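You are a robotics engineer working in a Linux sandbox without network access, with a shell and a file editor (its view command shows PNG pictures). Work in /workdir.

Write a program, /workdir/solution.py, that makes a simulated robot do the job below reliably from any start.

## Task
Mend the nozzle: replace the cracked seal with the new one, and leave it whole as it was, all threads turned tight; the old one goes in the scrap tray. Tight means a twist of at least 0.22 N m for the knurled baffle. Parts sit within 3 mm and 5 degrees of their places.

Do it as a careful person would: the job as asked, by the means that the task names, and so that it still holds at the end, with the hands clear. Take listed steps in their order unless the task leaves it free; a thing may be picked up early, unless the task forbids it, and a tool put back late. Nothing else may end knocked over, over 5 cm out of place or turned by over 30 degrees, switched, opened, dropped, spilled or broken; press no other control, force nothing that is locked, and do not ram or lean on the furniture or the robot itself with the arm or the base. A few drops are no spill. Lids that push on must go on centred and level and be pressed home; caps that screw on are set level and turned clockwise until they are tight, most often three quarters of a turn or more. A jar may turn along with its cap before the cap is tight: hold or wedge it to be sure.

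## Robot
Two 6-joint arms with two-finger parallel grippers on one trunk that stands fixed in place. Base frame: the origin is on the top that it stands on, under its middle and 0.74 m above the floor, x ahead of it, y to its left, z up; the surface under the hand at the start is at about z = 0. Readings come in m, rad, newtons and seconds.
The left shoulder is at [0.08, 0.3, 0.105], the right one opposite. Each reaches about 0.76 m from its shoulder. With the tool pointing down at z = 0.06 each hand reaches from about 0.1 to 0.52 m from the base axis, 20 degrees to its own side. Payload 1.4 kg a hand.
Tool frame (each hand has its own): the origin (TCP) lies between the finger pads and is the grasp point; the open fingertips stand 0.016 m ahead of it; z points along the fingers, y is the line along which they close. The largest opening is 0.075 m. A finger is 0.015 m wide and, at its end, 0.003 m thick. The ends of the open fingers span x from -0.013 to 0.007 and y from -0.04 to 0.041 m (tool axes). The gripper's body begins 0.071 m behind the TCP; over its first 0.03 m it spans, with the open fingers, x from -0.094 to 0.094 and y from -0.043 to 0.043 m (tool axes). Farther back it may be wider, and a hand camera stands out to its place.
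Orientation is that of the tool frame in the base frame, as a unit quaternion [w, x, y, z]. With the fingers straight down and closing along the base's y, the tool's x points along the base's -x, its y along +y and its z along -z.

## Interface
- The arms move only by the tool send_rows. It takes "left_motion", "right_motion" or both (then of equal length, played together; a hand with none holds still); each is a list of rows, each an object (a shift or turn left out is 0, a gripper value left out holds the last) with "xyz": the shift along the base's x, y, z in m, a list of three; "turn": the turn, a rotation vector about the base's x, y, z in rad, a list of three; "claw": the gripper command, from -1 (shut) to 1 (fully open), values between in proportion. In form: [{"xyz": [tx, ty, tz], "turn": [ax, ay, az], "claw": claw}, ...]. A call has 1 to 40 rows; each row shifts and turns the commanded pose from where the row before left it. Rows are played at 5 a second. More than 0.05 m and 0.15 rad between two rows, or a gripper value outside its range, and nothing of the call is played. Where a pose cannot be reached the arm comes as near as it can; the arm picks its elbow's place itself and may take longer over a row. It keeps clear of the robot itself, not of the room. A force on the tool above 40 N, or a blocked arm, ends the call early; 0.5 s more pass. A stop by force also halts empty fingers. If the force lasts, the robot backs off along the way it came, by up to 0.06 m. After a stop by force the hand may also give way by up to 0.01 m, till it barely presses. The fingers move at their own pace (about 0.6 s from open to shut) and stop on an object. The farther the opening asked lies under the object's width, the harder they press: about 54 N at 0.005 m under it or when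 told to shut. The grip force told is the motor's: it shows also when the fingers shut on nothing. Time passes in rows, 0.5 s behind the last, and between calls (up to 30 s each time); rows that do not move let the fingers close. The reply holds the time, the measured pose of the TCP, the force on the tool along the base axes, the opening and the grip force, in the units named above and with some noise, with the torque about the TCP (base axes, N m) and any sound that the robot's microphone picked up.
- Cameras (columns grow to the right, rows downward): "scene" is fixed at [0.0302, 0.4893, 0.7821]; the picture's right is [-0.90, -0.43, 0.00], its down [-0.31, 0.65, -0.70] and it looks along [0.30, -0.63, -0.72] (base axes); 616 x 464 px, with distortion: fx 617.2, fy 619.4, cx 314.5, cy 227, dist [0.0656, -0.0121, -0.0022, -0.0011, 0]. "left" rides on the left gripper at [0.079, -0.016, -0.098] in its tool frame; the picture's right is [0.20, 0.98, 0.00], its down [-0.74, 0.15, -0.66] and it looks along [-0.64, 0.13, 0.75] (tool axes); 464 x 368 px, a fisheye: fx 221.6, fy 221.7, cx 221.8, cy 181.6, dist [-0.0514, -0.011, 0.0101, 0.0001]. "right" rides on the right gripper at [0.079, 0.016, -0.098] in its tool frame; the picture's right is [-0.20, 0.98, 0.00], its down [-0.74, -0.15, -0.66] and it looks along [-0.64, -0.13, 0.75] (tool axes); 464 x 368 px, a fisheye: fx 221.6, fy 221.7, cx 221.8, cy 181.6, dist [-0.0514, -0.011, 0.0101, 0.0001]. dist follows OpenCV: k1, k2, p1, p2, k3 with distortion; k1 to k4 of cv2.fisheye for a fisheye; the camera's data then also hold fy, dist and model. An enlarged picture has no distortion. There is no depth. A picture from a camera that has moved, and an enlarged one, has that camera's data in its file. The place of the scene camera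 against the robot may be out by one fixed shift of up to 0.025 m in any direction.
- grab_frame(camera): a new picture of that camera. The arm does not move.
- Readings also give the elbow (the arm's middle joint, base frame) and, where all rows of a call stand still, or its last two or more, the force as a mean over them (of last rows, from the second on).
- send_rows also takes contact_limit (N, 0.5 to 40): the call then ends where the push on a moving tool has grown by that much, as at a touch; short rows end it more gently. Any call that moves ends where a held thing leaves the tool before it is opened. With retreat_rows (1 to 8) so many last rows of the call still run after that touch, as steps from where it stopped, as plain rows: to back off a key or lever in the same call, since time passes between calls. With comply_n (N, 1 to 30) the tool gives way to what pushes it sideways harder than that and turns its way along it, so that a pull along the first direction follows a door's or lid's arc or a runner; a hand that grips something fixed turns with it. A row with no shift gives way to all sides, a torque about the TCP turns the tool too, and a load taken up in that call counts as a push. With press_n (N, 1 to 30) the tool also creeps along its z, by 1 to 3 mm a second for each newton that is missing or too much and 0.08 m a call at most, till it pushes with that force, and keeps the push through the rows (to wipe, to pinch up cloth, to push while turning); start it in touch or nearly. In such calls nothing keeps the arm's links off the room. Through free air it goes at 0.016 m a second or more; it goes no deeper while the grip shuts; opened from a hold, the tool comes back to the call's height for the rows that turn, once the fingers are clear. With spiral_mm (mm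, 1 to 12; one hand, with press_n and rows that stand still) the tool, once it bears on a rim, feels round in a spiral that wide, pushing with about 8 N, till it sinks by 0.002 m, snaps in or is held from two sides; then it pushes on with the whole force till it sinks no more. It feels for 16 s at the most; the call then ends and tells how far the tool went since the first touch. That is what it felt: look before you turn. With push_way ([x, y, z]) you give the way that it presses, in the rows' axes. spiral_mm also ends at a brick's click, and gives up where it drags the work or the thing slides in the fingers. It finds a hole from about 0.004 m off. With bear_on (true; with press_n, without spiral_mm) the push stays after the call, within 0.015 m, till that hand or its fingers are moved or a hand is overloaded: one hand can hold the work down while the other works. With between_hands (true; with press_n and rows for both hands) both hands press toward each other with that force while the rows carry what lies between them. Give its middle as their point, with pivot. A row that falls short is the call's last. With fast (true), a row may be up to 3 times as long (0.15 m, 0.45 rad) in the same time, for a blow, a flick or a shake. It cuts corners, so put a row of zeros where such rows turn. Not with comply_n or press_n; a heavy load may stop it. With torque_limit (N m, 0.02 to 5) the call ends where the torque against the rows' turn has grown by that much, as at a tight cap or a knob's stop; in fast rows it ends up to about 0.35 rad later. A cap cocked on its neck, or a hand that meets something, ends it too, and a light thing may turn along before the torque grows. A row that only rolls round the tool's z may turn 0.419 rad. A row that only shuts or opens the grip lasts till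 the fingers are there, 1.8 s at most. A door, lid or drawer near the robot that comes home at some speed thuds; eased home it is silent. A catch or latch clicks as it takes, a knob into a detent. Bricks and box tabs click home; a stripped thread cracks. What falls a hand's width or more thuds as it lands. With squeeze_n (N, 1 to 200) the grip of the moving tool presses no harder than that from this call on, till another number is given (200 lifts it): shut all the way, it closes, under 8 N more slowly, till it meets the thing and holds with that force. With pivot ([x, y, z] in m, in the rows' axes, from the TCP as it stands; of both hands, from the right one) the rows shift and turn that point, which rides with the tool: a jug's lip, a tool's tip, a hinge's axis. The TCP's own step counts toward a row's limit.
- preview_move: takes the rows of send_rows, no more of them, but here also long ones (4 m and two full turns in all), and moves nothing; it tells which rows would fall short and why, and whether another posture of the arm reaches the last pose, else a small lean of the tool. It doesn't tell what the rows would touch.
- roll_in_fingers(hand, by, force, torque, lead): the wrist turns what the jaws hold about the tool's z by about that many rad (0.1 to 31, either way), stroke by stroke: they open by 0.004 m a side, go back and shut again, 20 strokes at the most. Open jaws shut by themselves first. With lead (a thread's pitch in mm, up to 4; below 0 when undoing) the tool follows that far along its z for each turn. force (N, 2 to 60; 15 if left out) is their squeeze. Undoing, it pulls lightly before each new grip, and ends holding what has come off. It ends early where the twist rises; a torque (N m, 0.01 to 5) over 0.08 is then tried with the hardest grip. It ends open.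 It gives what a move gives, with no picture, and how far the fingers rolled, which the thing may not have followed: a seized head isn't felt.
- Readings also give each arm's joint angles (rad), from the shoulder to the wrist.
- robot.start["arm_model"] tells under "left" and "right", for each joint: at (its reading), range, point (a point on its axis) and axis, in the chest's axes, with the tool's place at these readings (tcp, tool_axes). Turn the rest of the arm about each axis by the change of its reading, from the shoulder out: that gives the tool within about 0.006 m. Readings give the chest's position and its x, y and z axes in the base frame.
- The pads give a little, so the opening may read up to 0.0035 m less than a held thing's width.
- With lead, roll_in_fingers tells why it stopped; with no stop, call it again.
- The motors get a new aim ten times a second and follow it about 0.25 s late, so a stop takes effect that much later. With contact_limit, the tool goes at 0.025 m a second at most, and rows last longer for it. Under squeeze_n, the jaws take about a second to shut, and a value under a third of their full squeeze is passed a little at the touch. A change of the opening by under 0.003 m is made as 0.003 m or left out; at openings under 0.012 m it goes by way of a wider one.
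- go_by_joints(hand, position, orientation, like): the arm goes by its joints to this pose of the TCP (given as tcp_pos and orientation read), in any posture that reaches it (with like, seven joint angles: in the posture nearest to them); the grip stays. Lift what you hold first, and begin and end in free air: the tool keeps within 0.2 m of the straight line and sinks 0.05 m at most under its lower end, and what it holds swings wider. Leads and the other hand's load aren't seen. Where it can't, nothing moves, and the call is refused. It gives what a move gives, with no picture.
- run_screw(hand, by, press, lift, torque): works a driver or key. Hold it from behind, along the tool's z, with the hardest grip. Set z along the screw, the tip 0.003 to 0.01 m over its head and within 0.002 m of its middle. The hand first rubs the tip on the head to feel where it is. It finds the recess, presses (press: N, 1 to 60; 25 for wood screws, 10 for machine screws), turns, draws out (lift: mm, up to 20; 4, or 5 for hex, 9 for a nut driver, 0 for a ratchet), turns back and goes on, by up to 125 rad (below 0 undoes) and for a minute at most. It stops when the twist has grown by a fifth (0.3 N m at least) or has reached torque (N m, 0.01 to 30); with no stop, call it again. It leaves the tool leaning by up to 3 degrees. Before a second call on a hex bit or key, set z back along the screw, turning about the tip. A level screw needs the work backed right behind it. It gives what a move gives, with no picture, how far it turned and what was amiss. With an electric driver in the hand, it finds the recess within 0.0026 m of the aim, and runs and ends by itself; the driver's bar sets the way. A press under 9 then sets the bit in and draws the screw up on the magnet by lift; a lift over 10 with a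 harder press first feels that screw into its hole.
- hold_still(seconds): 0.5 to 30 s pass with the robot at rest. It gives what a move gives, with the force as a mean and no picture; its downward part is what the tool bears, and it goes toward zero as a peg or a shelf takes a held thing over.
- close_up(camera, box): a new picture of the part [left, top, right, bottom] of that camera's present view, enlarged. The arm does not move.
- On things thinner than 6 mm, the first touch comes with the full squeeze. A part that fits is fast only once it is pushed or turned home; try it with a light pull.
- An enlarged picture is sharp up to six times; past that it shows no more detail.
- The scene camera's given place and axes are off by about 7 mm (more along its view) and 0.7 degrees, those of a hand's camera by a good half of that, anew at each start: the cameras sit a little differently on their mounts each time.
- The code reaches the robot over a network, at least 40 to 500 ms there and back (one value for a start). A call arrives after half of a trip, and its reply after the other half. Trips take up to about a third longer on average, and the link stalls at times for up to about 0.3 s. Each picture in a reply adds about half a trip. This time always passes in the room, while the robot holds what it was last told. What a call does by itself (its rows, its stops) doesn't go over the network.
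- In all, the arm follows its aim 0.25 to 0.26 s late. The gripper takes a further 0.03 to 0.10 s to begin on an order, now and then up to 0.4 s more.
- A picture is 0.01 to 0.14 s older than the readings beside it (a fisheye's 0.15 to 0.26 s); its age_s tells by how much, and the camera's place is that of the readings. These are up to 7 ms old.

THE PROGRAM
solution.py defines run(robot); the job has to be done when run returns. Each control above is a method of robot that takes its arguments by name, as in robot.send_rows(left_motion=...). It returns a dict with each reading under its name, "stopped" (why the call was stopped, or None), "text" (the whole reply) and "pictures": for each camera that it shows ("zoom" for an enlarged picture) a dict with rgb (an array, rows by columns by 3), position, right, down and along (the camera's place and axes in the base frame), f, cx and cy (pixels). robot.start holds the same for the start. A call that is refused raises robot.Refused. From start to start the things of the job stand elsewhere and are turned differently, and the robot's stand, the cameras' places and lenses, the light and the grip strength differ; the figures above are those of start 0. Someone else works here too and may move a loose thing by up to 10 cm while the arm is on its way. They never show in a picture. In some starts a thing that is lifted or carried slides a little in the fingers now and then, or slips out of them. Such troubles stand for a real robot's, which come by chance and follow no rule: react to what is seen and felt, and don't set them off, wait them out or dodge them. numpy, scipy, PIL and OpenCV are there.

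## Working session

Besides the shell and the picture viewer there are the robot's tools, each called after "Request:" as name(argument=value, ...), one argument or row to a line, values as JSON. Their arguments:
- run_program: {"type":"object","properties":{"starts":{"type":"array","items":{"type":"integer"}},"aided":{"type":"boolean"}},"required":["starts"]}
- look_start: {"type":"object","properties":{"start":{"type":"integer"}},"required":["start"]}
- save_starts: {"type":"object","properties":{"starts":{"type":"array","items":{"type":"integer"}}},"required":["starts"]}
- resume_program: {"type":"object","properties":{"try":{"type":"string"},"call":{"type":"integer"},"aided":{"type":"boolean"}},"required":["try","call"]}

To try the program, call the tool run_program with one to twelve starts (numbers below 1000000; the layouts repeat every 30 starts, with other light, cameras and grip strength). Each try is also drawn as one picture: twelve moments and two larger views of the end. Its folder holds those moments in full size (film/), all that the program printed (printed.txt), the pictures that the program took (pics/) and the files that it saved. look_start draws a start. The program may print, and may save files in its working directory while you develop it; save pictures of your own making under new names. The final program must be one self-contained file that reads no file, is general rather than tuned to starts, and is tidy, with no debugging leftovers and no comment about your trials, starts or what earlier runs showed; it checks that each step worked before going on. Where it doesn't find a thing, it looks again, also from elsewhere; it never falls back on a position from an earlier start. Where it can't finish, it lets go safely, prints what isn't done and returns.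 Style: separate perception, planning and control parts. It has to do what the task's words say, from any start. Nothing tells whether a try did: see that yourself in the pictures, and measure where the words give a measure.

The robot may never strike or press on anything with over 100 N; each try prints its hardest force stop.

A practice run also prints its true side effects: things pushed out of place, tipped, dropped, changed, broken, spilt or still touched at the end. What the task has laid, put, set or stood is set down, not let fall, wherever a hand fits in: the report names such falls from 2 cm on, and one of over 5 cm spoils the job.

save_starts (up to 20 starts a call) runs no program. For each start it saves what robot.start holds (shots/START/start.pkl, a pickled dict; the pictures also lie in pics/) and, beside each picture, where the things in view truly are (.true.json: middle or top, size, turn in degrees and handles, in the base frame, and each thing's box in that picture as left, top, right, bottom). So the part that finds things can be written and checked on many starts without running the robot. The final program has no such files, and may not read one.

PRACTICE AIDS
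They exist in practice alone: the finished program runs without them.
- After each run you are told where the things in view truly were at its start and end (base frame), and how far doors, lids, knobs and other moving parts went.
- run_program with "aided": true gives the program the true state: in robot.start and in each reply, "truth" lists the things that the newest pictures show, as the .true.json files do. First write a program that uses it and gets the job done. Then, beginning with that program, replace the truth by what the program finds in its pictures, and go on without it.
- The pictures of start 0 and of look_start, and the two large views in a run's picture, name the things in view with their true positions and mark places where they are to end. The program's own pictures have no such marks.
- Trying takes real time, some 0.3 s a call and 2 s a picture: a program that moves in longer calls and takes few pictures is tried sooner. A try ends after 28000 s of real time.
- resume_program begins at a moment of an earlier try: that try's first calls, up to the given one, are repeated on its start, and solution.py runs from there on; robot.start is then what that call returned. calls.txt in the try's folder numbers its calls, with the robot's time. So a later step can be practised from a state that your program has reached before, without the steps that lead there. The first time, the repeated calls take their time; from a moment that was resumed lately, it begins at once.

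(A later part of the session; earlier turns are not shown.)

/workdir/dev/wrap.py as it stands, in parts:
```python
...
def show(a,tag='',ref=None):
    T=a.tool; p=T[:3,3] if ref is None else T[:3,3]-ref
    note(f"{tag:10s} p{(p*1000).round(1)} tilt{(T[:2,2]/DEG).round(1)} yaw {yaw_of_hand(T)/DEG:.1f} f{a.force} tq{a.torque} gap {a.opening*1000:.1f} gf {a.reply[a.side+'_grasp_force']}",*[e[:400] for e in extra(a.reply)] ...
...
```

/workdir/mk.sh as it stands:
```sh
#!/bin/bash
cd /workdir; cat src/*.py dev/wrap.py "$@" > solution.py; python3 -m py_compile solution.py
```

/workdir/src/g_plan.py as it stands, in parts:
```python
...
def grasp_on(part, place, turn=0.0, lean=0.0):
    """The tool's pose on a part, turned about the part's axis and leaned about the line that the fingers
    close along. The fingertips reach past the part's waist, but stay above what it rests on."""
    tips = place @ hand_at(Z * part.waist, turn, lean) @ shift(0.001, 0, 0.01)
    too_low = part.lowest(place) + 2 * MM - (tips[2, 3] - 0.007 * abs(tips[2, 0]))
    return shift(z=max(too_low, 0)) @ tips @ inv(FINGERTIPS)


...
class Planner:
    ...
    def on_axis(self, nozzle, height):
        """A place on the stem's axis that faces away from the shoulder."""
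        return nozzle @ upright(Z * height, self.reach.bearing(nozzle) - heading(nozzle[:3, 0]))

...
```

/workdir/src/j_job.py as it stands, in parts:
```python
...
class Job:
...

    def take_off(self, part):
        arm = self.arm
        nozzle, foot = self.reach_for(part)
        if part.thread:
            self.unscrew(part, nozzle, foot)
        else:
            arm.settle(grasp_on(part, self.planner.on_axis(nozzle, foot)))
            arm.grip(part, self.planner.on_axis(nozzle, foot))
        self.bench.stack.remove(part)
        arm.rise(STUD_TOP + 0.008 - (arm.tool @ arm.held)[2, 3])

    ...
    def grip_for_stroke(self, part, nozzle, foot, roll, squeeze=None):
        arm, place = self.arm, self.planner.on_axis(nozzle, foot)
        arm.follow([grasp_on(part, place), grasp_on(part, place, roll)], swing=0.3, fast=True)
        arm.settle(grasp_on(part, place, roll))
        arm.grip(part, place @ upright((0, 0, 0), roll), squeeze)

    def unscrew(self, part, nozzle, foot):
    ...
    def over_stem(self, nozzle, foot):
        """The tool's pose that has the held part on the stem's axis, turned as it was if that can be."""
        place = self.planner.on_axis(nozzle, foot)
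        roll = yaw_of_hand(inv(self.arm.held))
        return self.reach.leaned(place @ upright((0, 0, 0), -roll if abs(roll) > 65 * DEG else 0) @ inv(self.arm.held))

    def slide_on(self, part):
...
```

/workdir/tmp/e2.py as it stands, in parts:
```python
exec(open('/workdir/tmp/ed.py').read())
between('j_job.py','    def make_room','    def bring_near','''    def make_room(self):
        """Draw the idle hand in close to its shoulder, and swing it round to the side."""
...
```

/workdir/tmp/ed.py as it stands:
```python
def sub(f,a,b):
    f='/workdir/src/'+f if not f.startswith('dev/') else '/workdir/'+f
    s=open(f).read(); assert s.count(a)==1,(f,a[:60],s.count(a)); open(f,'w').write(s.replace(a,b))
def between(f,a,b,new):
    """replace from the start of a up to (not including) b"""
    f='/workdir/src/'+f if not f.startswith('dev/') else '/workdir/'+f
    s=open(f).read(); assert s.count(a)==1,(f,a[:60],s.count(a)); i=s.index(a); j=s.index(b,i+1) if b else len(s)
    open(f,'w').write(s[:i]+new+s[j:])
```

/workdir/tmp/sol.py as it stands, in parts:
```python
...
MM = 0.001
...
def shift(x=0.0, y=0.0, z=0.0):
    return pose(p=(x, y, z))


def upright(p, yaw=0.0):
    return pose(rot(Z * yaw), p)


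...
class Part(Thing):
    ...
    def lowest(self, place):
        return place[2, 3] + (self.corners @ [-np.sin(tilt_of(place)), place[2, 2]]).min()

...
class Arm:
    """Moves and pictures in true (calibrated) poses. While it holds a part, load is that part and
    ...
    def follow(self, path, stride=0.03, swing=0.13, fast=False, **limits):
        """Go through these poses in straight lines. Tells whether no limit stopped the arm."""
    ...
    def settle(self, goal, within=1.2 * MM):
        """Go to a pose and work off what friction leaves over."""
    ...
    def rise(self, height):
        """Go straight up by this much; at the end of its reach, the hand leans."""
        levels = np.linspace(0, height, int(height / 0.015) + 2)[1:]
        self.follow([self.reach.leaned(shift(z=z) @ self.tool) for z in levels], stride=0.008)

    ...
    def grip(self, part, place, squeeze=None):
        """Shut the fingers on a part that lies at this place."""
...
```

```bash
cd /workdir && python3 - <<'E'
import sys; sys.path.insert(0,'tmp')
from ed import *
sub('g_plan.py','''close along. The fingertips reach past the part's waist, but stay above what it rests on."""''','''close along. The fingertips reach past the part's waist, but stay well above what it rests on."""''')
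sub('g_plan.py','part.lowest(place) + 2 * MM - (tips','part.lowest(place) + 0.2 * part.height - (tips')
sub('j_job.py','''            arm.settle(grasp_on(part, self.planner.on_axis(nozzle, foot)))
            arm.grip(part, self.planner.on_axis(nozzle, foot))
''','''            self.grip_on_stem(part, self.planner.on_axis(nozzle, foot))
''')
sub('j_job.py','''    def take_off(self, part):
''','''    def grip_on_stem(self, part, place, roll=0.0, squeeze=None):
        """Shut the fingers on the uppermost part: a little higher, if their tips meet a wider one under it."""
        arm, turned = self.arm, place @ upright((0, 0, 0), roll)
        arm.settle(grasp_on(part, place, roll))
        try:
            arm.grip(part, turned, squeeze)
        except Trouble:
            arm.rise(3 * MM)
            arm.grip(part, turned, squeeze)

    def take_off(self, part):
''')
sub('j_job.py','''        arm, place = self.arm, self.planner.on_axis(nozzle, foot)
        arm.follow([grasp_on(part, place), grasp_on(part, place, roll)], swing=0.3, fast=True)
        arm.settle(grasp_on(part, place, roll))
        arm.grip(part, place @ upright((0, 0, 0), roll), squeeze)
''','''        place = self.planner.on_axis(nozzle, foot)
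        self.arm.follow([grasp_on(part, place), grasp_on(part, place, roll)], swing=0.3, fast=True)
        self.grip_on_stem(part, place, roll, squeeze)
''')
E
diff -r bak/src_v11 src; cat dev/wrap.py
```

```text
diff -r bak/src_v11/g_plan.py src/g_plan.py
119c119
<     close along. The fingertips reach past the part's waist, but stay above what it rests on."""
---
>     close along. The fingertips reach past the part's waist, but stay well above what it rests on."""
121c121
<     too_low = part.lowest(place) + 2 * MM - (tips[2, 3] - 0.007 * abs(tips[2, 0]))
---
>     too_low = part.lowest(place) + 0.2 * part.height - (tips[2, 3] - 0.007 * abs(tips[2, 0]))
diff -r bak/src_v11/j_job.py src/j_job.py
165a166,175
>     def grip_on_stem(self, part, place, roll=0.0, squeeze=None):
>         """Shut the fingers on the uppermost part: a little higher, if their tips meet a wider one under it."""
>         arm, turned = self.arm, place @ upright((0, 0, 0), roll)
>         arm.settle(grasp_on(part, place, roll))
>         try:
>             arm.grip(part, turned, squeeze)
>         except Trouble:
>             arm.rise(3 * MM)
>             arm.grip(part, turned, squeeze)
> 
172,173c182
<             arm.settle(grasp_on(part, self.planner.on_axis(nozzle, foot)))
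<             arm.grip(part, self.planner.on_axis(nozzle, foot))
---
>             self.grip_on_stem(part, self.planner.on_axis(nozzle, foot))
183,186c192,194
<         arm, place = self.arm, self.planner.on_axis(nozzle, foot)
<         arm.follow([grasp_on(part, place), grasp_on(part, place, roll)], swing=0.3, fast=True)
<         arm.settle(grasp_on(part, place, roll))
<         arm.grip(part, place @ upright((0, 0, 0), roll), squeeze)
---
>         place = self.planner.on_axis(nozzle, foot)
>         self.arm.follow([grasp_on(part, place), grasp_on(part, place, roll)], swing=0.3, fast=True)
>         self.grip_on_stem(part, place, roll, squeeze)


# ---------------------------------------------------------------- development only
import pickle, time, traceback, sys
np.set_printoptions(precision=2,suppress=True,linewidth=200)
FITS=[]; LOG=open('dev.txt','w'); TRUTH={}; CLOCK=[0,0]; JOB=[]; LIMIT=[2500]
def note(*a):
    LOG.write(f"[{CLOCK[0]:3d} {CLOCK[1]:6.1f}] "+' '.join(str(x) for x in a)+'\n'); LOG.flush()
def dump(): pickle.dump(FITS,open('log.pkl','wb'))
def extra(r): return [l for l in r['text'].split('\n') if l and not l.startswith(('left_','right_','chest','time_s','right joints','left joints','truth'))]
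def show(a,tag='',ref=None):
    T=a.tool; p=T[:3,3] if ref is None else T[:3,3]-ref
    note(f"{tag:10s} p{(p*1000).round(1)} tilt{(T[:2,2]/DEG).round(1)} yaw {yaw_of_hand(T)/DEG:.1f} f{a.force} tq{a.torque} gap {a.opening*1000:.1f} gf {a.reply[a.side+'_grasp_force']}",*[e[:400] for e in extra(a.reply)])
def true_of(name):
    t=TRUTH.get(name)
    return t and f"true{(np.array([*t['centre'][:2],t['foot_top_z'][0]])*1000).round()} yaw {t['yaw']} tilt {t['tilt']}"
def brief(T): return f"{(T[:3,3]*1000).round(1)} tilt{(T[:2,2]/DEG).round(1)} yaw {heading(T[:3,0])/DEG:.0f}"
class Spy:
    def __init__(s,r): s.r=r; s.start=r.start; s.Refused=r.Refused
    def __getattr__(s,k):
        f=getattr(s.r,k)
        def g(**kw):
            if CLOCK[1]>LIMIT[0]: raise RuntimeError('dev time limit')
            r=f(**kw); CLOCK[0]+=1; CLOCK[1]=r.get('time_s',CLOCK[1])
            if k in('grab_frame','close_up'):
                TRUTH.update({t['name']:t for t in r.get('truth') or [] if 'centre' in t})
            elif k=='preview_move':
                if 'fall short' in r['text']: note('   preview',r['text'][28:90])
            elif [e for e in extra(r) if 'stops so far' not in e] and not r['stopped']: note('   text',[e[:160] for e in extra(r)])
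            elif r['stopped']: note('   stop',k,{a:b for a,b in kw.items() if 'motion' not in a},[e[:60] for e in extra(r)],'z',r['right_tcp_pos'][2],'f',r['right_force'],'gap',r['right_finger_gap'])
            return r
        return g
def spy(cls,name,after):
    f=getattr(cls,name)
    def g(self,*a,**k):
        r=f(self,*a,**k); after(self,r,*a,**k); return r
    setattr(cls,name,g)
def announce(cls,name):
    f=getattr(cls,name)
    def g(self,*a,**k):
        note('==',name,*[x.name for x in a if isinstance(x,Thing)])
        try: return f(self,*a,**k)
        except Trouble as e:
            if not hasattr(e,'said'): note('!!',name,e,'gap',JOB[0].arm.opening); e.said=1
            raise
    setattr(cls,name,g)
def on_look(a,v,*x,**k):
    v.entry=dict(tag=sys._getframe(2).f_code.co_name+'/'+sys._getframe(3).f_code.co_name,call=CLOCK[0],pic={**v.lens,'rgb':cv2.imencode('.png',v.rgb)[1]},blocked=np.packbits(v.blocked),cam=v.pose,tool=a.tool,gap=a.opening,read=a.read,q=a.q,held=a.held if a.load else None,load=a.load and a.load.name,fits=[],truth=dict(TRUTH),n=len(FITS))
    FITS.append(v.entry)
spy(Arm,'look',on_look)
_note=Arm.note
def anote(a,r): a.reply=r; a.force=np.array(r[a.side+'_force']); _note(a,r)
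Arm.note=anote
_init=Fit.__init__
def init(self,view,shape,*a,**k): _init(self,view,shape,*a,**k); self.view=view; self.shape=shape
Fit.__init__=init
def record(b):
    if b is not None and hasattr(b.view,'entry'):
        name=next((t.name for t in MENDED_STACK+[OLD_SEAL,TRAY] if t.shape is b.shape),'nozzle' if b.shape.lathes else 'fingers')
        pts,_,_,_,b.shown=b.shape.outline(inv(b.in_camera)[:3,3]); b.uv=b.view.pixels(apply(b.in_camera,pts))
        b.view.entry['fits'].append(dict(uv=b.uv,shown=b.shown,support=b.support,place=b.place,score=b.score,name=name))
        note(f"   fit #{b.view.entry['n']} {name} {b.score:.2f}",brief(b.place),f'T{tilt_of(b.place)/DEG:.0f}',true_of(name) or '')
    return b
_best=best_of
def best_of(fits,enough=1.0):
    b=_best(fits,enough)
    return b if sys._getframe(2).f_code.co_name in('<genexpr>','fit_any_way_up') else record(b)
_any=fit_any_way_up
def fit_any_way_up(*a,**k): return record(_any(*a,**k))
for n in ('put_aside','scrap','put_on','tighten','take_off','pick_up','set_down','regrip','slide_on','get_clear','unscrew','withdraw'): announce(Job,n)
for n in ('find',): announce(Eyes,n)
_cheap=Planner.cheapest
def cheap(self,options,part,floor,*a):
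    t=time.process_time(); T=_cheap(self,options,part,floor,*a); t=time.process_time()-t
    if t>1.5 or tilt_of(T@FINGERS_DOWN)>.3: note(f'   plan {len(options)} cpu {t:.1f}',brief(T@FINGERS_DOWN))
    return T
Planner.cheapest=cheap
spy(Arm,'grip',lambda a,r,*x,**k:show(a,'grip'))
spy(Arm,'lower',lambda a,r,*x,**k:show(a,f'short {r*1000:.1f}'))
spy(Eyes,'see_load',lambda e,r,*x:note('   held',brief(FINGERS_DOWN@e.arm.held)))
spy(Eyes,'survey',lambda e,r:note('   dq',e.calibration.state[:6]/DEG,'nozzle',brief(e.bench.nozzle),true_of('flow ring'),'leaflet',e.bench.leaflet is not None and brief(e.bench.leaflet),true_of('leaflet')))
_jinit=Job.__init__
def jinit(self,r): _jinit(self,r); JOB.append(self)
Job.__init__=jinit
_run=run
def after_job(job): pass
def run(robot):
    t=time.process_time()
    try: _run(Spy(robot)); after_job(JOB[0])
    except Exception: print(traceback.format_exc()[-900:])
    finally: dump(); print(f'calls {CLOCK[0]} pics {len(FITS)} sim {CLOCK[1]:.0f} cpu {time.process_time()-t:.0f}')
def _nip(j,r,*a): note('   nip',r,j.arm.torque)
spy(Job,'nip_up',_nip)
_follow=Arm.follow
def _f(a,path,*x,**k):
    r=_follow(a,path,*x,**k)
    if JOB and JOB[0].steps and JOB[0].steps[0][0].startswith('turn') and a.load: show(a,'turn',JOB[0].bench.nozzle[:3,3])
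    return r
Arm.follow=_f
```

```bash
cd /workdir && cat > dev/t20.py <<'E'
# aim the grips on the stem too low, to exercise the higher second grip
_grasp_on=grasp_on
def grasp_on(part,place,turn=0.0,lean=0.0):
    T=_grasp_on(part,place,turn,lean)
    return shift(z=-3*MM*(place[2,3]>0.03))@T
_agrip=Arm.grip
def agrip(a,part,*x,**k):
    try: return _agrip(a,part,*x,**k)
    except Trouble as e:
        show(a,'MISS '+part.name); raise
Arm.grip=agrip
E
./mk.sh dev/t20.py && echo ok
```

```text
ok
```

Request:
run_program(
  starts=[6015,6016],
)

```text
start 6015: the program ran to its end; ended at 986 s after 554 calls; force stops 0; side effects: none; picture: runs/066_start6015/film.png
truly, at the start (base frame, m): new seal middle [0.246, -0.015, 0.006], turned -168.0 degrees; flow ring middle [0.315, -0.131, 0.054], turned -45.0 degrees; pattern sleeve middle [0.315, -0.131, 0.078], turned -45.0 degrees; toothed ring middle [0.315, -0.131, 0.1], turned -45.0 degrees; knurled baffle middle [0.315, -0.131, 0.114], turned -45.0 degrees; cracked seal middle [0.315, -0.131, 0.042], turned -45.0 degrees; scrap tray top [0.488, -0.297, 0.004], turned -45.0 degrees; scrap tray middle [0.488, -0.297, 0.015], turned -45.0 degrees; leaflet middle [0.466, 0.049, 0.133], turned -36.0 degrees
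truly, at the end (base frame, m): new seal middle [0.315, -0.13, 0.042], turned -129.0 degrees; flow ring middle [0.316, -0.131, 0.054], turned -41.0 degrees; pattern sleeve middle [0.315, -0.132, 0.078], turned -40.0 degrees; toothed ring middle [0.315, -0.132, 0.1], turned -18.0 degrees; knurled baffle middle [0.315, -0.131, 0.114], turned -99.0 degrees; cracked seal middle [0.495, -0.297, 0.01], turned -50.0 degrees; scrap tray top [0.488, -0.297, 0.004], turned -45.0 degrees; scrap tray middle [0.488, -0.297, 0.015], turned -45.0 degrees; leaflet middle [0.466, 0.049, 0.133], turned -36.0 degrees
Trying to put the cracked seal in the scrap tray: the fingers did not get hold of the cracked seal.
Trying to put the cracked seal in the scrap tray: the fingers did not get hold of the cracked seal.
Trying to put the cracked seal in the scrap tray: the fingers did not get hold of the cracked seal.
Trying to put the cracked seal in the scrap tray: the fingers do not get round the cracked seal.
Trying to put on the flow ring: the flow ring is no longer where it was.
The nozzle is mended.
calls 554 pics 97 sim 986 cpu 84

start 6016: the program ran to its end; ended at 934 s after 459 calls; force stops 0; side effects: none; picture: runs/066_start6016/film.png
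truly, at the start (base frame, m): new seal middle [0.194, 0.097, 0.006], turned 165.0 degrees; flow ring middle [0.23, -0.065, 0.054], turned -90.0 degrees; pattern sleeve middle [0.23, -0.065, 0.078], turned -90.0 degrees; toothed ring middle [0.23, -0.065, 0.1], turned -90.0 degrees; knurled baffle middle [0.23, -0.065, 0.114], turned -90.0 degrees; cracked seal middle [0.23, -0.065, 0.042], turned -90.0 degrees; scrap tray top [0.235, -0.305, 0.004], turned -90.0 degrees; scrap tray middle [0.235, -0.305, 0.015], turned -90.0 degrees; leaflet middle [0.512, -0.126, 0.133], turned -104.0 degrees
truly, at the end (base frame, m): new seal middle [0.23, -0.065, 0.041], turned -140.0 degrees; flow ring middle [0.229, -0.066, 0.054], turned -86.0 degrees; pattern sleeve middle [0.229, -0.066, 0.078], turned -93.0 degrees; toothed ring middle [0.229, -0.066, 0.1], turned -88.0 degrees; knurled baffle middle [0.23, -0.065, 0.114], turned -174.0 degrees; cracked seal middle [0.23, -0.311, 0.01], turned -142.0 degrees; scrap tray top [0.234, -0.311, 0.004], turned -90.0 degrees; scrap tray middle [0.234, -0.311, 0.015], turned -90.0 degrees; leaflet middle [0.512, -0.126, 0.133], turned -104.0 degrees
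Trying to take off the pattern sleeve: the pattern sleeve is not between the fingers.
Trying to put the cracked seal in the scrap tray: the fingers did not get hold of the cracked seal.
Trying to put the cracked seal in the scrap tray: the fingers did not get hold of the cracked seal.
Trying to put the cracked seal in the scrap tray: the fingers did not get hold of the cracked seal.
The nozzle is mended.
calls 459 pics 85 sim 934 cpu 62
```

```bash
cd /workdir && grep -hE "MISS|grip  |!!|short" runs/066_start6015/dev.txt | cut -c1-170 | head -60; echo; grep -hE "MISS|!!" -A1 runs/066_start6016/dev.txt | cut -c1-170
```

```text
[ 38   79.2] short -1.1 p[ 314.  -123.6  121.8] tilt[-0.5 -0.2] yaw 34.9 f[3.1 2.  1.8] tq[-0.07 -0.01  0.04] gap 54.9 gf 0.0
[ 44   88.3] MISS knurled baffle p[ 315.1 -122.1  122.5] tilt[-0.1 -0.5] yaw -74.7 f[ 0.1 -0.1 -0.6] tq[ 0.01 -0.03  0.02] gap 54.9 gf 0.1
[ 46   90.7] grip       p[ 315.2 -121.6  126.5] tilt[-0.2 -0.3] yaw -74.6 f[0.5 0.7 0.4] tq[-0.09  0.28  0.  ] gap 36.7 gf 24.1 stopped in row 1 (right hand): the held th
[ 55  109.9] MISS knurled baffle p[ 315.  -122.1  124.7] tilt[-0.  -0.1] yaw -74.1 f[2.4 0.7 1.9] tq[-0.01  0.04  0.04] gap 55.6 gf 0.1
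[ 57  113.1] grip       p[ 315.5 -122.4  126.3] tilt[-0.1 -0.1] yaw -74.1 f[-6.4 -1.2  0.6] tq[ 0.17 -0.36 -0.09] gap 36.4 gf 27.5
[ 65  131.1] MISS knurled baffle p[ 315.3 -122.3  124.5] tilt[-0.3 -0.3] yaw -74.1 f[-2.4 -1.1 -2.5] tq[-0.08 -0.01  0.06] gap 54.9 gf 0.0
[ 67  133.3] grip       p[ 314.9 -121.5  127.1] tilt[-0.2  0. ] yaw -74.3 f[ 1.   1.6 -0.2] tq[ 0.01 -0.05  0.02] gap 36.0 gf 27.3 stopped in row 2 (right hand): the held
[ 75  151.1] MISS knurled baffle p[ 315.8 -120.5  125.6] tilt[ 0.1 -0.2] yaw -74.2 f[-3.4 -1.9 -0.8] tq[ 0.   -0.03 -0.02] gap 55.6 gf 0.1
[ 77  154.3] grip       p[ 314.9 -120.9  127. ] tilt[-0.3 -0.3] yaw -74.3 f[-5.8 -2.7  0.9] tq[ 0.2  -0.4  -0.04] gap 36.0 gf 28.3
[ 82  169.2] grip       p[ 314.9 -120.8  126. ] tilt[-0.3  0.1] yaw -74.3 f[1.8 2.6 2.3] tq[-0.17  0.11  0.08] gap 36.4 gf 28.7
[ 90  187.0] grip       p[ 315.1 -122.3  126.5] tilt[ 0.1 -0.1] yaw -74.1 f[-3.8  0.  -0.6] tq[-0.07 -0.05  0.  ] gap 36.4 gf 29.2
[ 97  204.2] grip       p[ 315.1 -121.3  127.1] tilt[ 0.2 -0.1] yaw -74.8 f[2.1 1.4 0.6] tq[-0.03  0.12  0.01] gap 36.7 gf 28.3
[106  226.0] short 8.0  p[ 344.6 -264.5   17.6] tilt[-0.7 -0.3] yaw -0.1 f[-4.5 -1.   1. ] tq[ 0.01 -0.04 -0.02] gap 36.4 gf 27.9 stopped in row 3 (right hand): the force
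[115  238.7] short 0.7  p[ 312.3 -121.2  110.9] tilt[-0.2 -0.3] yaw 35.4 f[ 0.9 -0.2  2. ] tq[0.04 0.05 0.  ] gap 66.5 gf 0.0
[120  245.4] MISS toothed ring p[ 312.6 -122.2  108.8] tilt[-0.1 -0.2] yaw 35.4 f[ 0.9  0.1 -0.6] tq[ 0.05  0.05 -0.03] gap 65.5 gf 0.0
[122  248.9] grip       p[ 312.9 -123.   111.7] tilt[ 0.1 -0.3] yaw 35.2 f[2.5 2.  3.3] tq[0.01 0.05 0.01] gap 47.3 gf 17.5
[129  260.2] short 9.3  p[ 263.  -240.4   21.8] tilt[ 0.1 -0.1] yaw -0.3 f[3.8 1.4 2.6] tq[-0.12  0.06  0.03] gap 47.3 gf 17.2 stopped in row 3 (right hand): the force on
[138  272.4] short -0.1 p[ 313.8 -125.8   87.6] tilt[-0.5  0. ] yaw 34.7 f[ 0.3 -0.1  2. ] tq[-0.07  0.   -0.06] gap 74.9 gf 0.2
[139  275.1] grip       p[ 313.1 -124.9   87.2] tilt[-0.6  0.4] yaw 34.9 f[0.9 1.5 3.5] tq[-0.04  0.    0.  ] gap 55.6 gf 17.3
[147  289.2] short 5.5  p[167.1 -73.   26.6] tilt[-0.1 -0.4] yaw 59.4 f[-0.9 -0.3  2.1] tq[-0.05 -0.03 -0.04] gap 54.9 gf 17.1 stopped in row 3 (right hand): the force on
[156  303.0] short 0.5  p[ 310.5 -123.4   63.7] tilt[-0.6  0.1] yaw 35.1 f[-0.1  0.2  2.4] tq[-0.07  0.02 -0.03] gap 70.3 gf 0.0
[157  305.7] grip       p[ 310.1 -123.3   62.7] tilt[-0.5  0.1] yaw 35.4 f[1.3 0.5 1.8] tq[-0.06  0.05 -0.02] gap 50.8 gf 17.1
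[164  319.5] short 9.5  p[ 298.7 -336.5   20.3] tilt[-0.4 -0.4] yaw 0.1 f[1.9 0.5 4.1] tq[-0.17 -0.04  0.06] gap 50.8 gf 16.7 stopped in row 3 (right hand): the force on 
[177  339.1] short 3.6  p[ 309.5 -124.8   55.1] tilt[-0.5 -0.4] yaw 34.8 f[0.5 0.1 9.3] tq[-0.01  0.09 -0.08] gap 62.6 gf 0.6
[185  352.8] MISS cracked seal p[ 308.3 -124.8   53.2] tilt[-1.2 -0.5] yaw 35.9 f[ 0.6  0.6 23.6] tq[-0.04 -0.08  0.04] gap 62.6 gf 0.2
[190  363.3] MISS cracked seal p[ 307.9 -123.4   54.1] tilt[-1.1 -0.2] yaw 35.8 f[-1.1 -0.2 19.1] tq[-0.14 -0.17  0.06] gap 63.3 gf 0.1
[190  363.3] !! take_off the fingers did not get hold of the cracked seal gap 0.0633
[202  384.7] short 3.6  p[ 309.6 -124.7   55.4] tilt[-0.3  0.2] yaw 34.7 f[2.1 2.4 8.8] tq[-0.2  -0.03  0.03] gap 63.3 gf 0.0
[210  398.5] MISS cracked seal p[ 308.9 -125.8   53.4] tilt[-0.9 -0.2] yaw 35.3 f[ 0.6  1.7 24.3] tq[-0.14 -0.12 -0.01] gap 63.3 gf 0.0
[215  409.0] MISS cracked seal p[ 308.6 -124.7   54.2] tilt[-0.8 -0. ] yaw 35.5 f[ 0.6  2.8 19.6] tq[-0.24 -0.02  0.01] gap 62.6 gf 0.0
[215  409.0] !! take_off the fingers did not get hold of the cracked seal gap 0.0626
[227  430.2] short 3.4  p[ 308.1 -124.3   54.9] tilt[-0.8 -0.2] yaw 34.8 f[-2.3 -1.6  8.3] tq[ 0.06 -0.05 -0.02] gap 63.0 gf 0.1
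[235  443.9] MISS cracked seal p[ 307.9 -125.    53.4] tilt[-0.5 -0.5] yaw 36.0 f[ 0.7  1.1 24.8] tq[ 0.   -0.1   0.01] gap 63.3 gf 0.1
[240  454.5] MISS cracked seal p[ 308.2 -125.1   54.3] tilt[-0.7  0. ] yaw 36.2 f[ 2.2  2.7 19.5] tq[-0.19 -0.05  0.03] gap 62.6 gf 0.0
[240  454.5] !! take_off the fingers did not get hold of the cracked seal gap 0.0626
[252  476.8] short 4.3  p[ 309.2 -124.7   55.8] tilt[-0.5 -0. ] yaw 35.0 f[ 0.2 -0.5  1.4] tq[ 0.04 -0.02 -0.01] gap 62.6 gf 0.1 stopped in row 2 (right hand): the force 
[252  476.8] !! take_off the fingers do not get round the cracked seal gap 0.0626
[264  498.1] short 2.7  p[ 310.1 -125.1   55.1] tilt[-0.7 -0.1] yaw 34.8 f[-2.8 -1.2  6.9] tq[ 0.03 -0.05  0.02] gap 62.6 gf 0.1
[271  510.9] MISS cracked seal p[ 309.2 -124.3   54.1] tilt[-0.5  0.5] yaw 34.9 f[ 2.8  3.5 20.2] tq[-0.37  0.06  0.04] gap 63.0 gf 0.0
[273  514.6] grip       p[ 309.9 -126.    55. ] tilt[-0.7  0.1] yaw 35.3 f[ 4.2  2.5 14.8] tq[-0.02  0.22  0.02] gap 43.7 gf 11.6
[282  529.9] short 1.9  p[ 487.5 -298.9   20.6] tilt[4.5 2.4] yaw 30.3 f[-0.2  0.6  1.5] tq[-0.05  0.08 -0.04] gap 43.7 gf 11.7
[294  549.8] short 2.1  p[240.   -4.2  21. ] tilt[-0.4  0.4] yaw -0.1 f[-0.7 -0.3  2.3] tq[-0.07 -0.05  0.04] gap 63.0 gf 0.1
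[296  553.3] grip       p[239.5  -4.4  18.5] tilt[-0.3  0.7] yaw -0.2 f[2.7 2.1 2. ] tq[-0.07  0.    0.01] gap 43.7 gf 11.1
[304  564.6] short -2.0 p[ 313.2 -124.3  108.4] tilt[-0.3  0. ] yaw 34.7 f[4.6 2.7 0.6] tq[ 0.02  0.07 -0.05] gap 43.7 gf 11.2
[307  570.0] short 2.6  p[ 311.6 -125.9   55.4] tilt[-0.5  0.2] yaw 34.4 f[1.9 4.3 7.9] tq[-0.2  -0.06  0.07] gap 43.4 gf 8.9
[317  583.9] !! pick_up the flow ring is no longer where it was gap 0.0703
[337  620.3] short 2.5  p[ 391.9 -333.5   23. ] tilt[7.1 6.2] yaw 45.4 f[0.5 0.2 1.7] tq[0.03 0.04 0.02] gap 70.3 gf 0.0
[339  623.9] grip       p[ 391.1 -333.5   20.4] tilt[7.1 6.1] yaw 45.3 f[-1.3 -0.9  1.6] tq[ 0.04  0.04 -0.01] gap 51.1 gf 15.8
[351  645.5] short 2.2  p[251.7  12.1  18.9] tilt[4.7 8.6] yaw 59.9 f[-3.9 -5.1 10.7] tq[ 0.11 -0.05 -0.01] gap 51.1 gf 16.0
[365  660.9] short 0.0  p[253.2   9.9  18.3] tilt[-0.6  0.3] yaw 44.7 f[-1.1 -0.1  0.4] tq[-0.1  -0.01  0.03] gap 70.0 gf 0.1
[366  664.1] grip       p[252.2   9.9  17.3] tilt[-0.8  0.3] yaw 44.7 f[0.2 1.4 0.2] tq[-0.04 -0.03 -0.01] gap 50.0 gf 17.1
[377  677.9] short 0.5  p[ 312.5 -123.4  111.3] tilt[-0.2 -0.5] yaw 65.1 f[2.4 2.8 0.5] tq[-0.01  0.06 -0.02] gap 50.0 gf 17.3
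[378  680.7] short 1.9  p[ 311.6 -125.1   65.7] tilt[-0.5 -0.7] yaw 64.9 f[-1.2  0.7  3.3] tq[-0.04  0.07 -0.01] gap 50.0 gf 17.5
[390  698.5] short 1.1  p[168.1 -71.9  32.6] tilt[-0.3  0.7] yaw 59.2 f[ 0.  -0.3  3.2] tq[-0.04  0.01  0.04] gap 74.9 gf 0.1
[391  701.2] grip       p[167.8 -71.1  31.3] tilt[-0.4  0.7] yaw 59.2 f[-1.2 -1.8  0. ] tq[-0.03  0.03 -0.01] gap 54.9 gf 16.2
[400  713.4] short -0.4 p[ 314.9 -122.4  120.2] tilt[0.1 0.3] yaw 34.8 f[3.9 3.7 0.7] tq[ 0.01  0.06 -0.02] gap 54.9 gf 17.0
[401  715.7] short 2.4  p[ 313.8 -122.5   90.9] tilt[0.6 0.2] yaw 35.0 f[-0.3 -1.5  1.2] tq[ 0.    0.08 -0.02] gap 54.9 gf 16.7
[413  729.6] short 0.3  p[ 264.  -240.4   23. ] tilt[-0.3  0.2] yaw -0.6 f[-0.1  0.8  1.8] tq[-0.08  0.03  0.01] gap 65.8 gf 0.1
[414  732.0] grip       p[ 264.3 -240.7   22.8] tilt[-0.2  0.3] yaw -0.8 f[-0.8  0.9  0.1] tq[-0.11 -0.04 -0.03] gap 47.6 gf 17.5
[423  748.7] short 1.6  p[ 314.1 -122.4  112.9] tilt[-0.5  0.4] yaw 35.0 f[3.8 2.8 5.1] tq[-0.08  0.08 -0.03] gap 47.3 gf 16.6

[116  263.5] !! take_off the pattern sleeve is not between the fingers gap 0.0435
[116  263.5] == get_clear pattern sleeve
--
[176  370.2] MISS cracked seal p[230.3 -62.5  52.6] tilt[-0.5 -0.1] yaw 54.7 f[ 3.4  3.8 22.2] tq[-0.36  0.06  0.05] gap 63.2 gf 0.0
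[181  381.9] MISS cracked seal p[231.  -61.4  54. ] tilt[-0.2  0. ] yaw 54.5 f[ 0.3 -0.5 17.3] tq[-0.13  0.01  0.05] gap 62.9 gf 0.0
[181  381.9] !! take_off the fingers did not get hold of the cracked seal gap 0.0629
[181  381.9] == get_clear cracked seal
--
[202  421.1] MISS cracked seal p[230.9 -62.4  53.6] tilt[-0.5  0.4] yaw 53.9 f[ 2.3  0.2 22.9] tq[-0.05  0.13  0.09] gap 62.9 gf 1.1
[207  433.1] MISS cracked seal p[228.6 -60.   54.3] tilt[-1.6  1. ] yaw 53.6 f[ 2.1  2.3 17.9] tq[-0.17 -0.04  0.06] gap 63.2 gf 0.0
[207  433.1] !! take_off the fingers did not get hold of the cracked seal gap 0.0632
[207  433.1] == get_clear cracked seal
--
[227  471.2] MISS cracked seal p[231.7 -62.7  53. ] tilt[0. 0.] yaw 53.9 f[ 1.4  1.6 24.7] tq[-0.18 -0.02  0.08] gap 63.2 gf 0.0
[232  482.9] MISS cracked seal p[230.8 -61.7  54.1] tilt[-0.3  0.2] yaw 53.5 f[ 0.1  2.3 15.3] tq[-0.2  -0.06  0.02] gap 62.6 gf 0.1
[232  482.9] !! take_off the fingers did not get hold of the cracked seal gap 0.0626
[232  482.9] == get_clear cracked seal
--
[253  522.6] MISS cracked seal p[231.4 -63.1  53.5] tilt[-0.7 -0.4] yaw 54.2 f[ 1.4 -2.2 22.1] tq[0.12 0.   0.  ] gap 63.2 gf 0.8
[255  530.1] grip       p[231.4 -62.3  54.3] tilt[-0.5  0. ] yaw 54.3 f[ 5.5  0.3 16.5] tq[ 0.09  0.28 -0.02] gap 44.1 gf 12.7
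```

```bash
cd /workdir && ls runs | tail -70 | tr '\n' ' '; echo; for d in $(ls -d runs/*/ | tail -90); do if [ -f $d/dev.txt ]; then awk -v d=$d '/== take_off cracked/{f=1} f&&/short|grip  /{print d, substr($0,1,130); n++; if(n>=2) exit}' $d/dev.txt; fi; done | tail -50
```

```text
043_start2011 043_start2013 043_start2024 043_start2027 043_start2028 044_start1038 045_start1033 046_start3002 046_start3005 046_start3006 046_start3007 046_start3008 046_start3009 046_start3010 046_start3012 046_start3016 046_start3019 046_start3020 046_start3023 047_start3001 047_start3002 047_start3005 047_start3008 047_start3018 047_start3027 048_start4020 048_start4021 048_start4022 048_start4023 048_start4025 048_start4026 048_start4027 048_start4028 048_start4029 048_start4030 048_start4031 048_start4032 050_start4022 051_start4022 052_start4022 053_start4022 054_start5012 054_start5013 054_start5016 054_start5018 056_start5012 057_start5013 058_start5016 059_start5040 059_start5043 059_start5047 059_start5050 061_start5043 062_start5043 063_start6007 063_start6012 063_start6013 063_start6014 063_start6015 063_start6016 063_start6017 063_start6018 063_start6019 063_start6020 063_start6022 063_start6023 064_start6015 065_start6015 066_start6015 066_start6016 
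runs/042_start1026/ [187  354.0] short 1.9  p[277.6 -65.5  55.1] tilt[-0.1 -0.2] yaw 47.2 f[1.6 2.  7.4] tq[-0.01  0.06 -0.01] gap 62.7 gf 0.1
runs/042_start1026/ [188  356.8] grip       p[278.1 -65.8  55. ] tilt[ 0.2 -0. ] yaw 47.4 f[-0.8  0.1  6.9] tq[ 0.09  0.02 -0.01] gap 43.3 gf 12.6
runs/042_start1029/ [167  345.4] short 0.5  p[ 227.  -120.3   58.3] tilt[-0.   0.1] yaw 47.0 f[1.3 1.6 6.7] tq[ 0.04  0.09 -0.08] gap 62.3 gf 0.1
runs/042_start1029/ [172  353.4] grip       p[ 226.8 -119.8   58.1] tilt[-0.3  0.2] yaw 47.6 f[ 2.8  1.9 11. ] tq[ 0.33  0.4  -0.07] gap 43.3 gf 11.4
runs/042_start1038/ [149  281.9] short 1.3  p[ 313.4 -129.6   54. ] tilt[0.1 0.1] yaw 33.6 f[1.  1.1 3.8] tq[-0.04  0.06 -0.03] gap 64.3 gf 0.1
runs/042_start1038/ [151  285.7] grip       p[ 313.8 -131.    53.7] tilt[-0.   0.1] yaw 33.7 f[-0.8  0.   6.7] tq[ 0.04 -0.05  0.  ] gap 43.2 gf 13.2
runs/042_start1043/ [151  321.0] short 1.0  p[ 228.1 -114.3   54.6] tilt[-0.4 -0. ] yaw 47.9 f[-0.7  0.3  4.3] tq[-0.03  0.07 -0.02] gap 64.0 gf 0.1
runs/042_start1043/ [152  324.0] grip       p[ 228.8 -115.2   54.6] tilt[ 0.2 -0.4] yaw 48.3 f[-1.2 -2.3  4.4] tq[ 0.17  0.06 -0.01] gap 43.3 gf 12.1
runs/047_start3001/ [148  298.5] short 0.5  p[ 312.5 -129.8   54.7] tilt[ 0.2 -0.1] yaw 34.1 f[-1.4 -0.4  1.1] tq[ 0.03  0.07 -0.02] gap 63.4 gf 0.1
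runs/047_start3001/ [149  301.2] grip       p[ 313.7 -131.2   54.5] tilt[ 0.5 -0.3] yaw 34.0 f[3.3 2.6 6.6] tq[ 0.    0.08 -0.01] gap 43.4 gf 13.2
runs/047_start3002/ [162  347.5] short 0.6  p[276.2 -65.3  55.1] tilt[-0.3 -0.2] yaw 47.6 f[3.1 2.3 7.4] tq[-0.04  0.05 -0.04] gap 63.0 gf 0.0
runs/047_start3002/ [163  350.4] grip       p[277.1 -66.   55.1] tilt[-0.1 -0.4] yaw 47.6 f[ 0.8 -0.3  6. ] tq[ 0.17  0.18 -0.03] gap 43.4 gf 11.9
runs/047_start3005/ [145  309.7] short 0.6  p[ 227.5 -118.4   55.4] tilt[-0.1 -0.1] yaw 47.4 f[-2.  -0.9  2.7] tq[ 0.05 -0.01 -0.07] gap 64.0 gf 0.0
runs/047_start3005/ [146  312.6] grip       p[ 227.4 -119.2   55.2] tilt[-0.2 -0.3] yaw 47.4 f[2.3 3.3 5. ] tq[ 0.    0.11 -0.01] gap 43.2 gf 13.0
runs/047_start3008/ [170  313.9] short 1.7  p[232.6 -63.7  56.4] tilt[0.3 0.2] yaw 53.5 f[1.1 0.  5. ] tq[-0.03  0.06  0.02] gap 63.2 gf 0.1
runs/047_start3008/ [171  316.6] grip       p[233.  -64.2  56.3] tilt[0.4 0.2] yaw 53.6 f[ 0.1 -1.2  4.7] tq[0.04 0.04 0.01] gap 44.1 gf 10.8
runs/047_start3018/ [146  304.6] short -0.0 p[ 312.3 -132.    53.8] tilt[-0.1  0. ] yaw 34.1 f[-3.6 -3.2  2. ] tq[ 0.11 -0.06 -0.01] gap 62.9 gf 0.1
runs/047_start3018/ [147  307.3] grip       p[ 312.3 -132.2   53.9] tilt[-0.1  0. ] yaw 34.3 f[2.8 1.2 5.2] tq[ 0.1   0.13 -0.04] gap 43.4 gf 14.4
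runs/047_start3027/ [145  283.3] short 0.3  p[ 278.2 -166.2   53.8] tilt[ 0.1 -0.2] yaw 31.7 f[3.  1.  7.8] tq[ 0.    0.14 -0.06] gap 63.0 gf 0.0
runs/047_start3027/ [146  286.0] grip       p[ 279.3 -167.3   53.8] tilt[ 0.3 -0.4] yaw 31.8 f[-1.  -1.5  5.4] tq[ 0.15  0.01 -0.02] gap 44.2 gf 14.5
runs/066_start6015/ [177  339.1] short 3.6  p[ 309.5 -124.8   55.1] tilt[-0.5 -0.4] yaw 34.8 f[0.5 0.1 9.3] tq[-0.01  0.09 -0.08] gap 62.6 gf 0.6
runs/066_start6015/ [202  384.7] short 3.6  p[ 309.6 -124.7   55.4] tilt[-0.3  0.2] yaw 34.7 f[2.1 2.4 8.8] tq[-0.2  -0.03  0.03] gap 63.3 gf 0.0
runs/066_start6016/ [168  354.5] short 2.9  p[232.9 -61.9  54.6] tilt[-0.1 -0. ] yaw 53.9 f[ 3.2  3.6 11.2] tq[-0.18  0.06 -0.01] gap 64.1 gf 0.1
runs/066_start6016/ [194  405.5] short 2.2  p[232.5 -64.   54.3] tilt[-0.  -0.6] yaw 54.3 f[-0.1 -3.  11.6] tq[ 0.12 -0.02  0.02] gap 62.9 gf 0.9
```

```bash
cd /workdir && sed -n 175,192p runs/066_start6015/calls.txt | cut -c1-260; ls runs/066_start6015/film; cat tmp/pv.py
```

```text
175 336.0 s close_up
176 338.1 s send_rows
177 339.1 s send_rows
178 340.1 s send_rows
179 341.1 s send_rows
180 342.2 s send_rows
181 343.2 s send_rows
182 349.3 s send_rows
183 350.5 s send_rows
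184 351.7 s send_rows
185 352.8 s send_rows
186 353.8 s send_rows
187 359.8 s send_rows
188 361.1 s send_rows
189 362.3 s send_rows
190 363.3 s send_rows
191 364.1 s send_rows
192 367.9 s send_rows
00_0s.png
01_49s.png
02_76s.png
03_120s.png
04_187s.png
05_235s.png
06_327s.png
07_409s.png
08_568s.png
09_785s.png
10_871s.png
11_986s.png
import glob,cv2,numpy as np,sys
cols=int(sys.argv[1]); ims=[]; S=1380//cols
for a in sys.argv[2:]:
    r,rng=a.split(':'); d=glob.glob(f'/workdir/runs/{r.replace("_","_start")}')[0]
    P=sorted(glob.glob(d+'/pics/*.png'))
    for part in rng.split(','):
        sl=slice(*[int(x) if x else None for x in part.split('~')])
        for p in P[sl]:
            im=cv2.imread(p); s=S/max(im.shape[:2]); im=cv2.resize(im,None,fx=s,fy=s,interpolation=cv2.INTER_AREA)
            c=np.zeros((S,S,3),np.uint8); c[:im.shape[0],:im.shape[1]]=im[:S,:S]
            cv2.putText(c,f"{r[-4:]} {P.index(p)} {p.split('/')[-1][:3]}",(4,16),0,0.5,(255,255,0),2); ims.append(c)
while len(ims)%cols: ims.append(ims[0]*0)
cv2.imwrite('/workdir/tmp/a.png',np.vstack([np.hstack(ims[k:k+cols]) for k in range(0,len(ims),cols)]))
```

View /workdir/runs/066_start6015/film/07_409s.png

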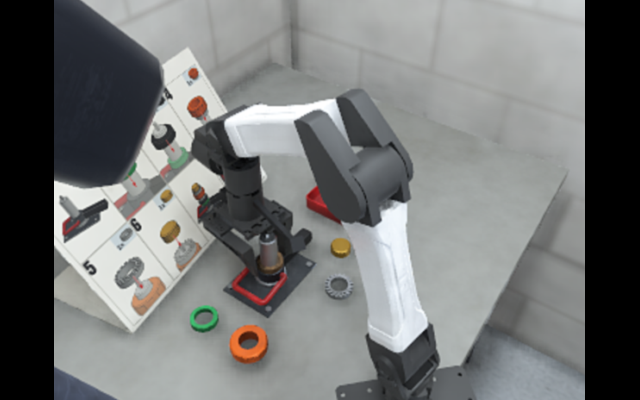

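```bash
cd /workdir && python3 - <<'E'
import sys; sys.path.insert(0,'tmp')
from ed import *
sub('g_plan.py','part.lowest(place) + 0.2 * part.height - (tips','part.lowest(place) + part.height / 4 - (tips')
E
cat src/*.py > solution.py && python3 -m py_compile solution.py && awk 'length>120' src/*.py; cp solution.py bak/solution_v12.py; rm -rf bak/src_v12; cp -r src bak/src_v12; python3 -c "print([ (s,s%30) for s in range(7020,7052)])"
```

```text
[(7020, 0), (7021, 1), (7022, 2), (7023, 3), (7024, 4), (7025, 5), (7026, 6), (7027, 7), (7028, 8), (7029, 9), (7030, 10), (7031, 11), (7032, 12), (7033, 13), (7034, 14), (7035, 15), (7036, 16), (7037, 17), (7038, 18), (7039, 19), (7040, 20), (7041, 21), (7042, 22), (7043, 23), (7044, 24), (7045, 25), (7046, 26), (7047, 27), (7048, 28), (7049, 29), (7050, 0), (7051, 1)]
```

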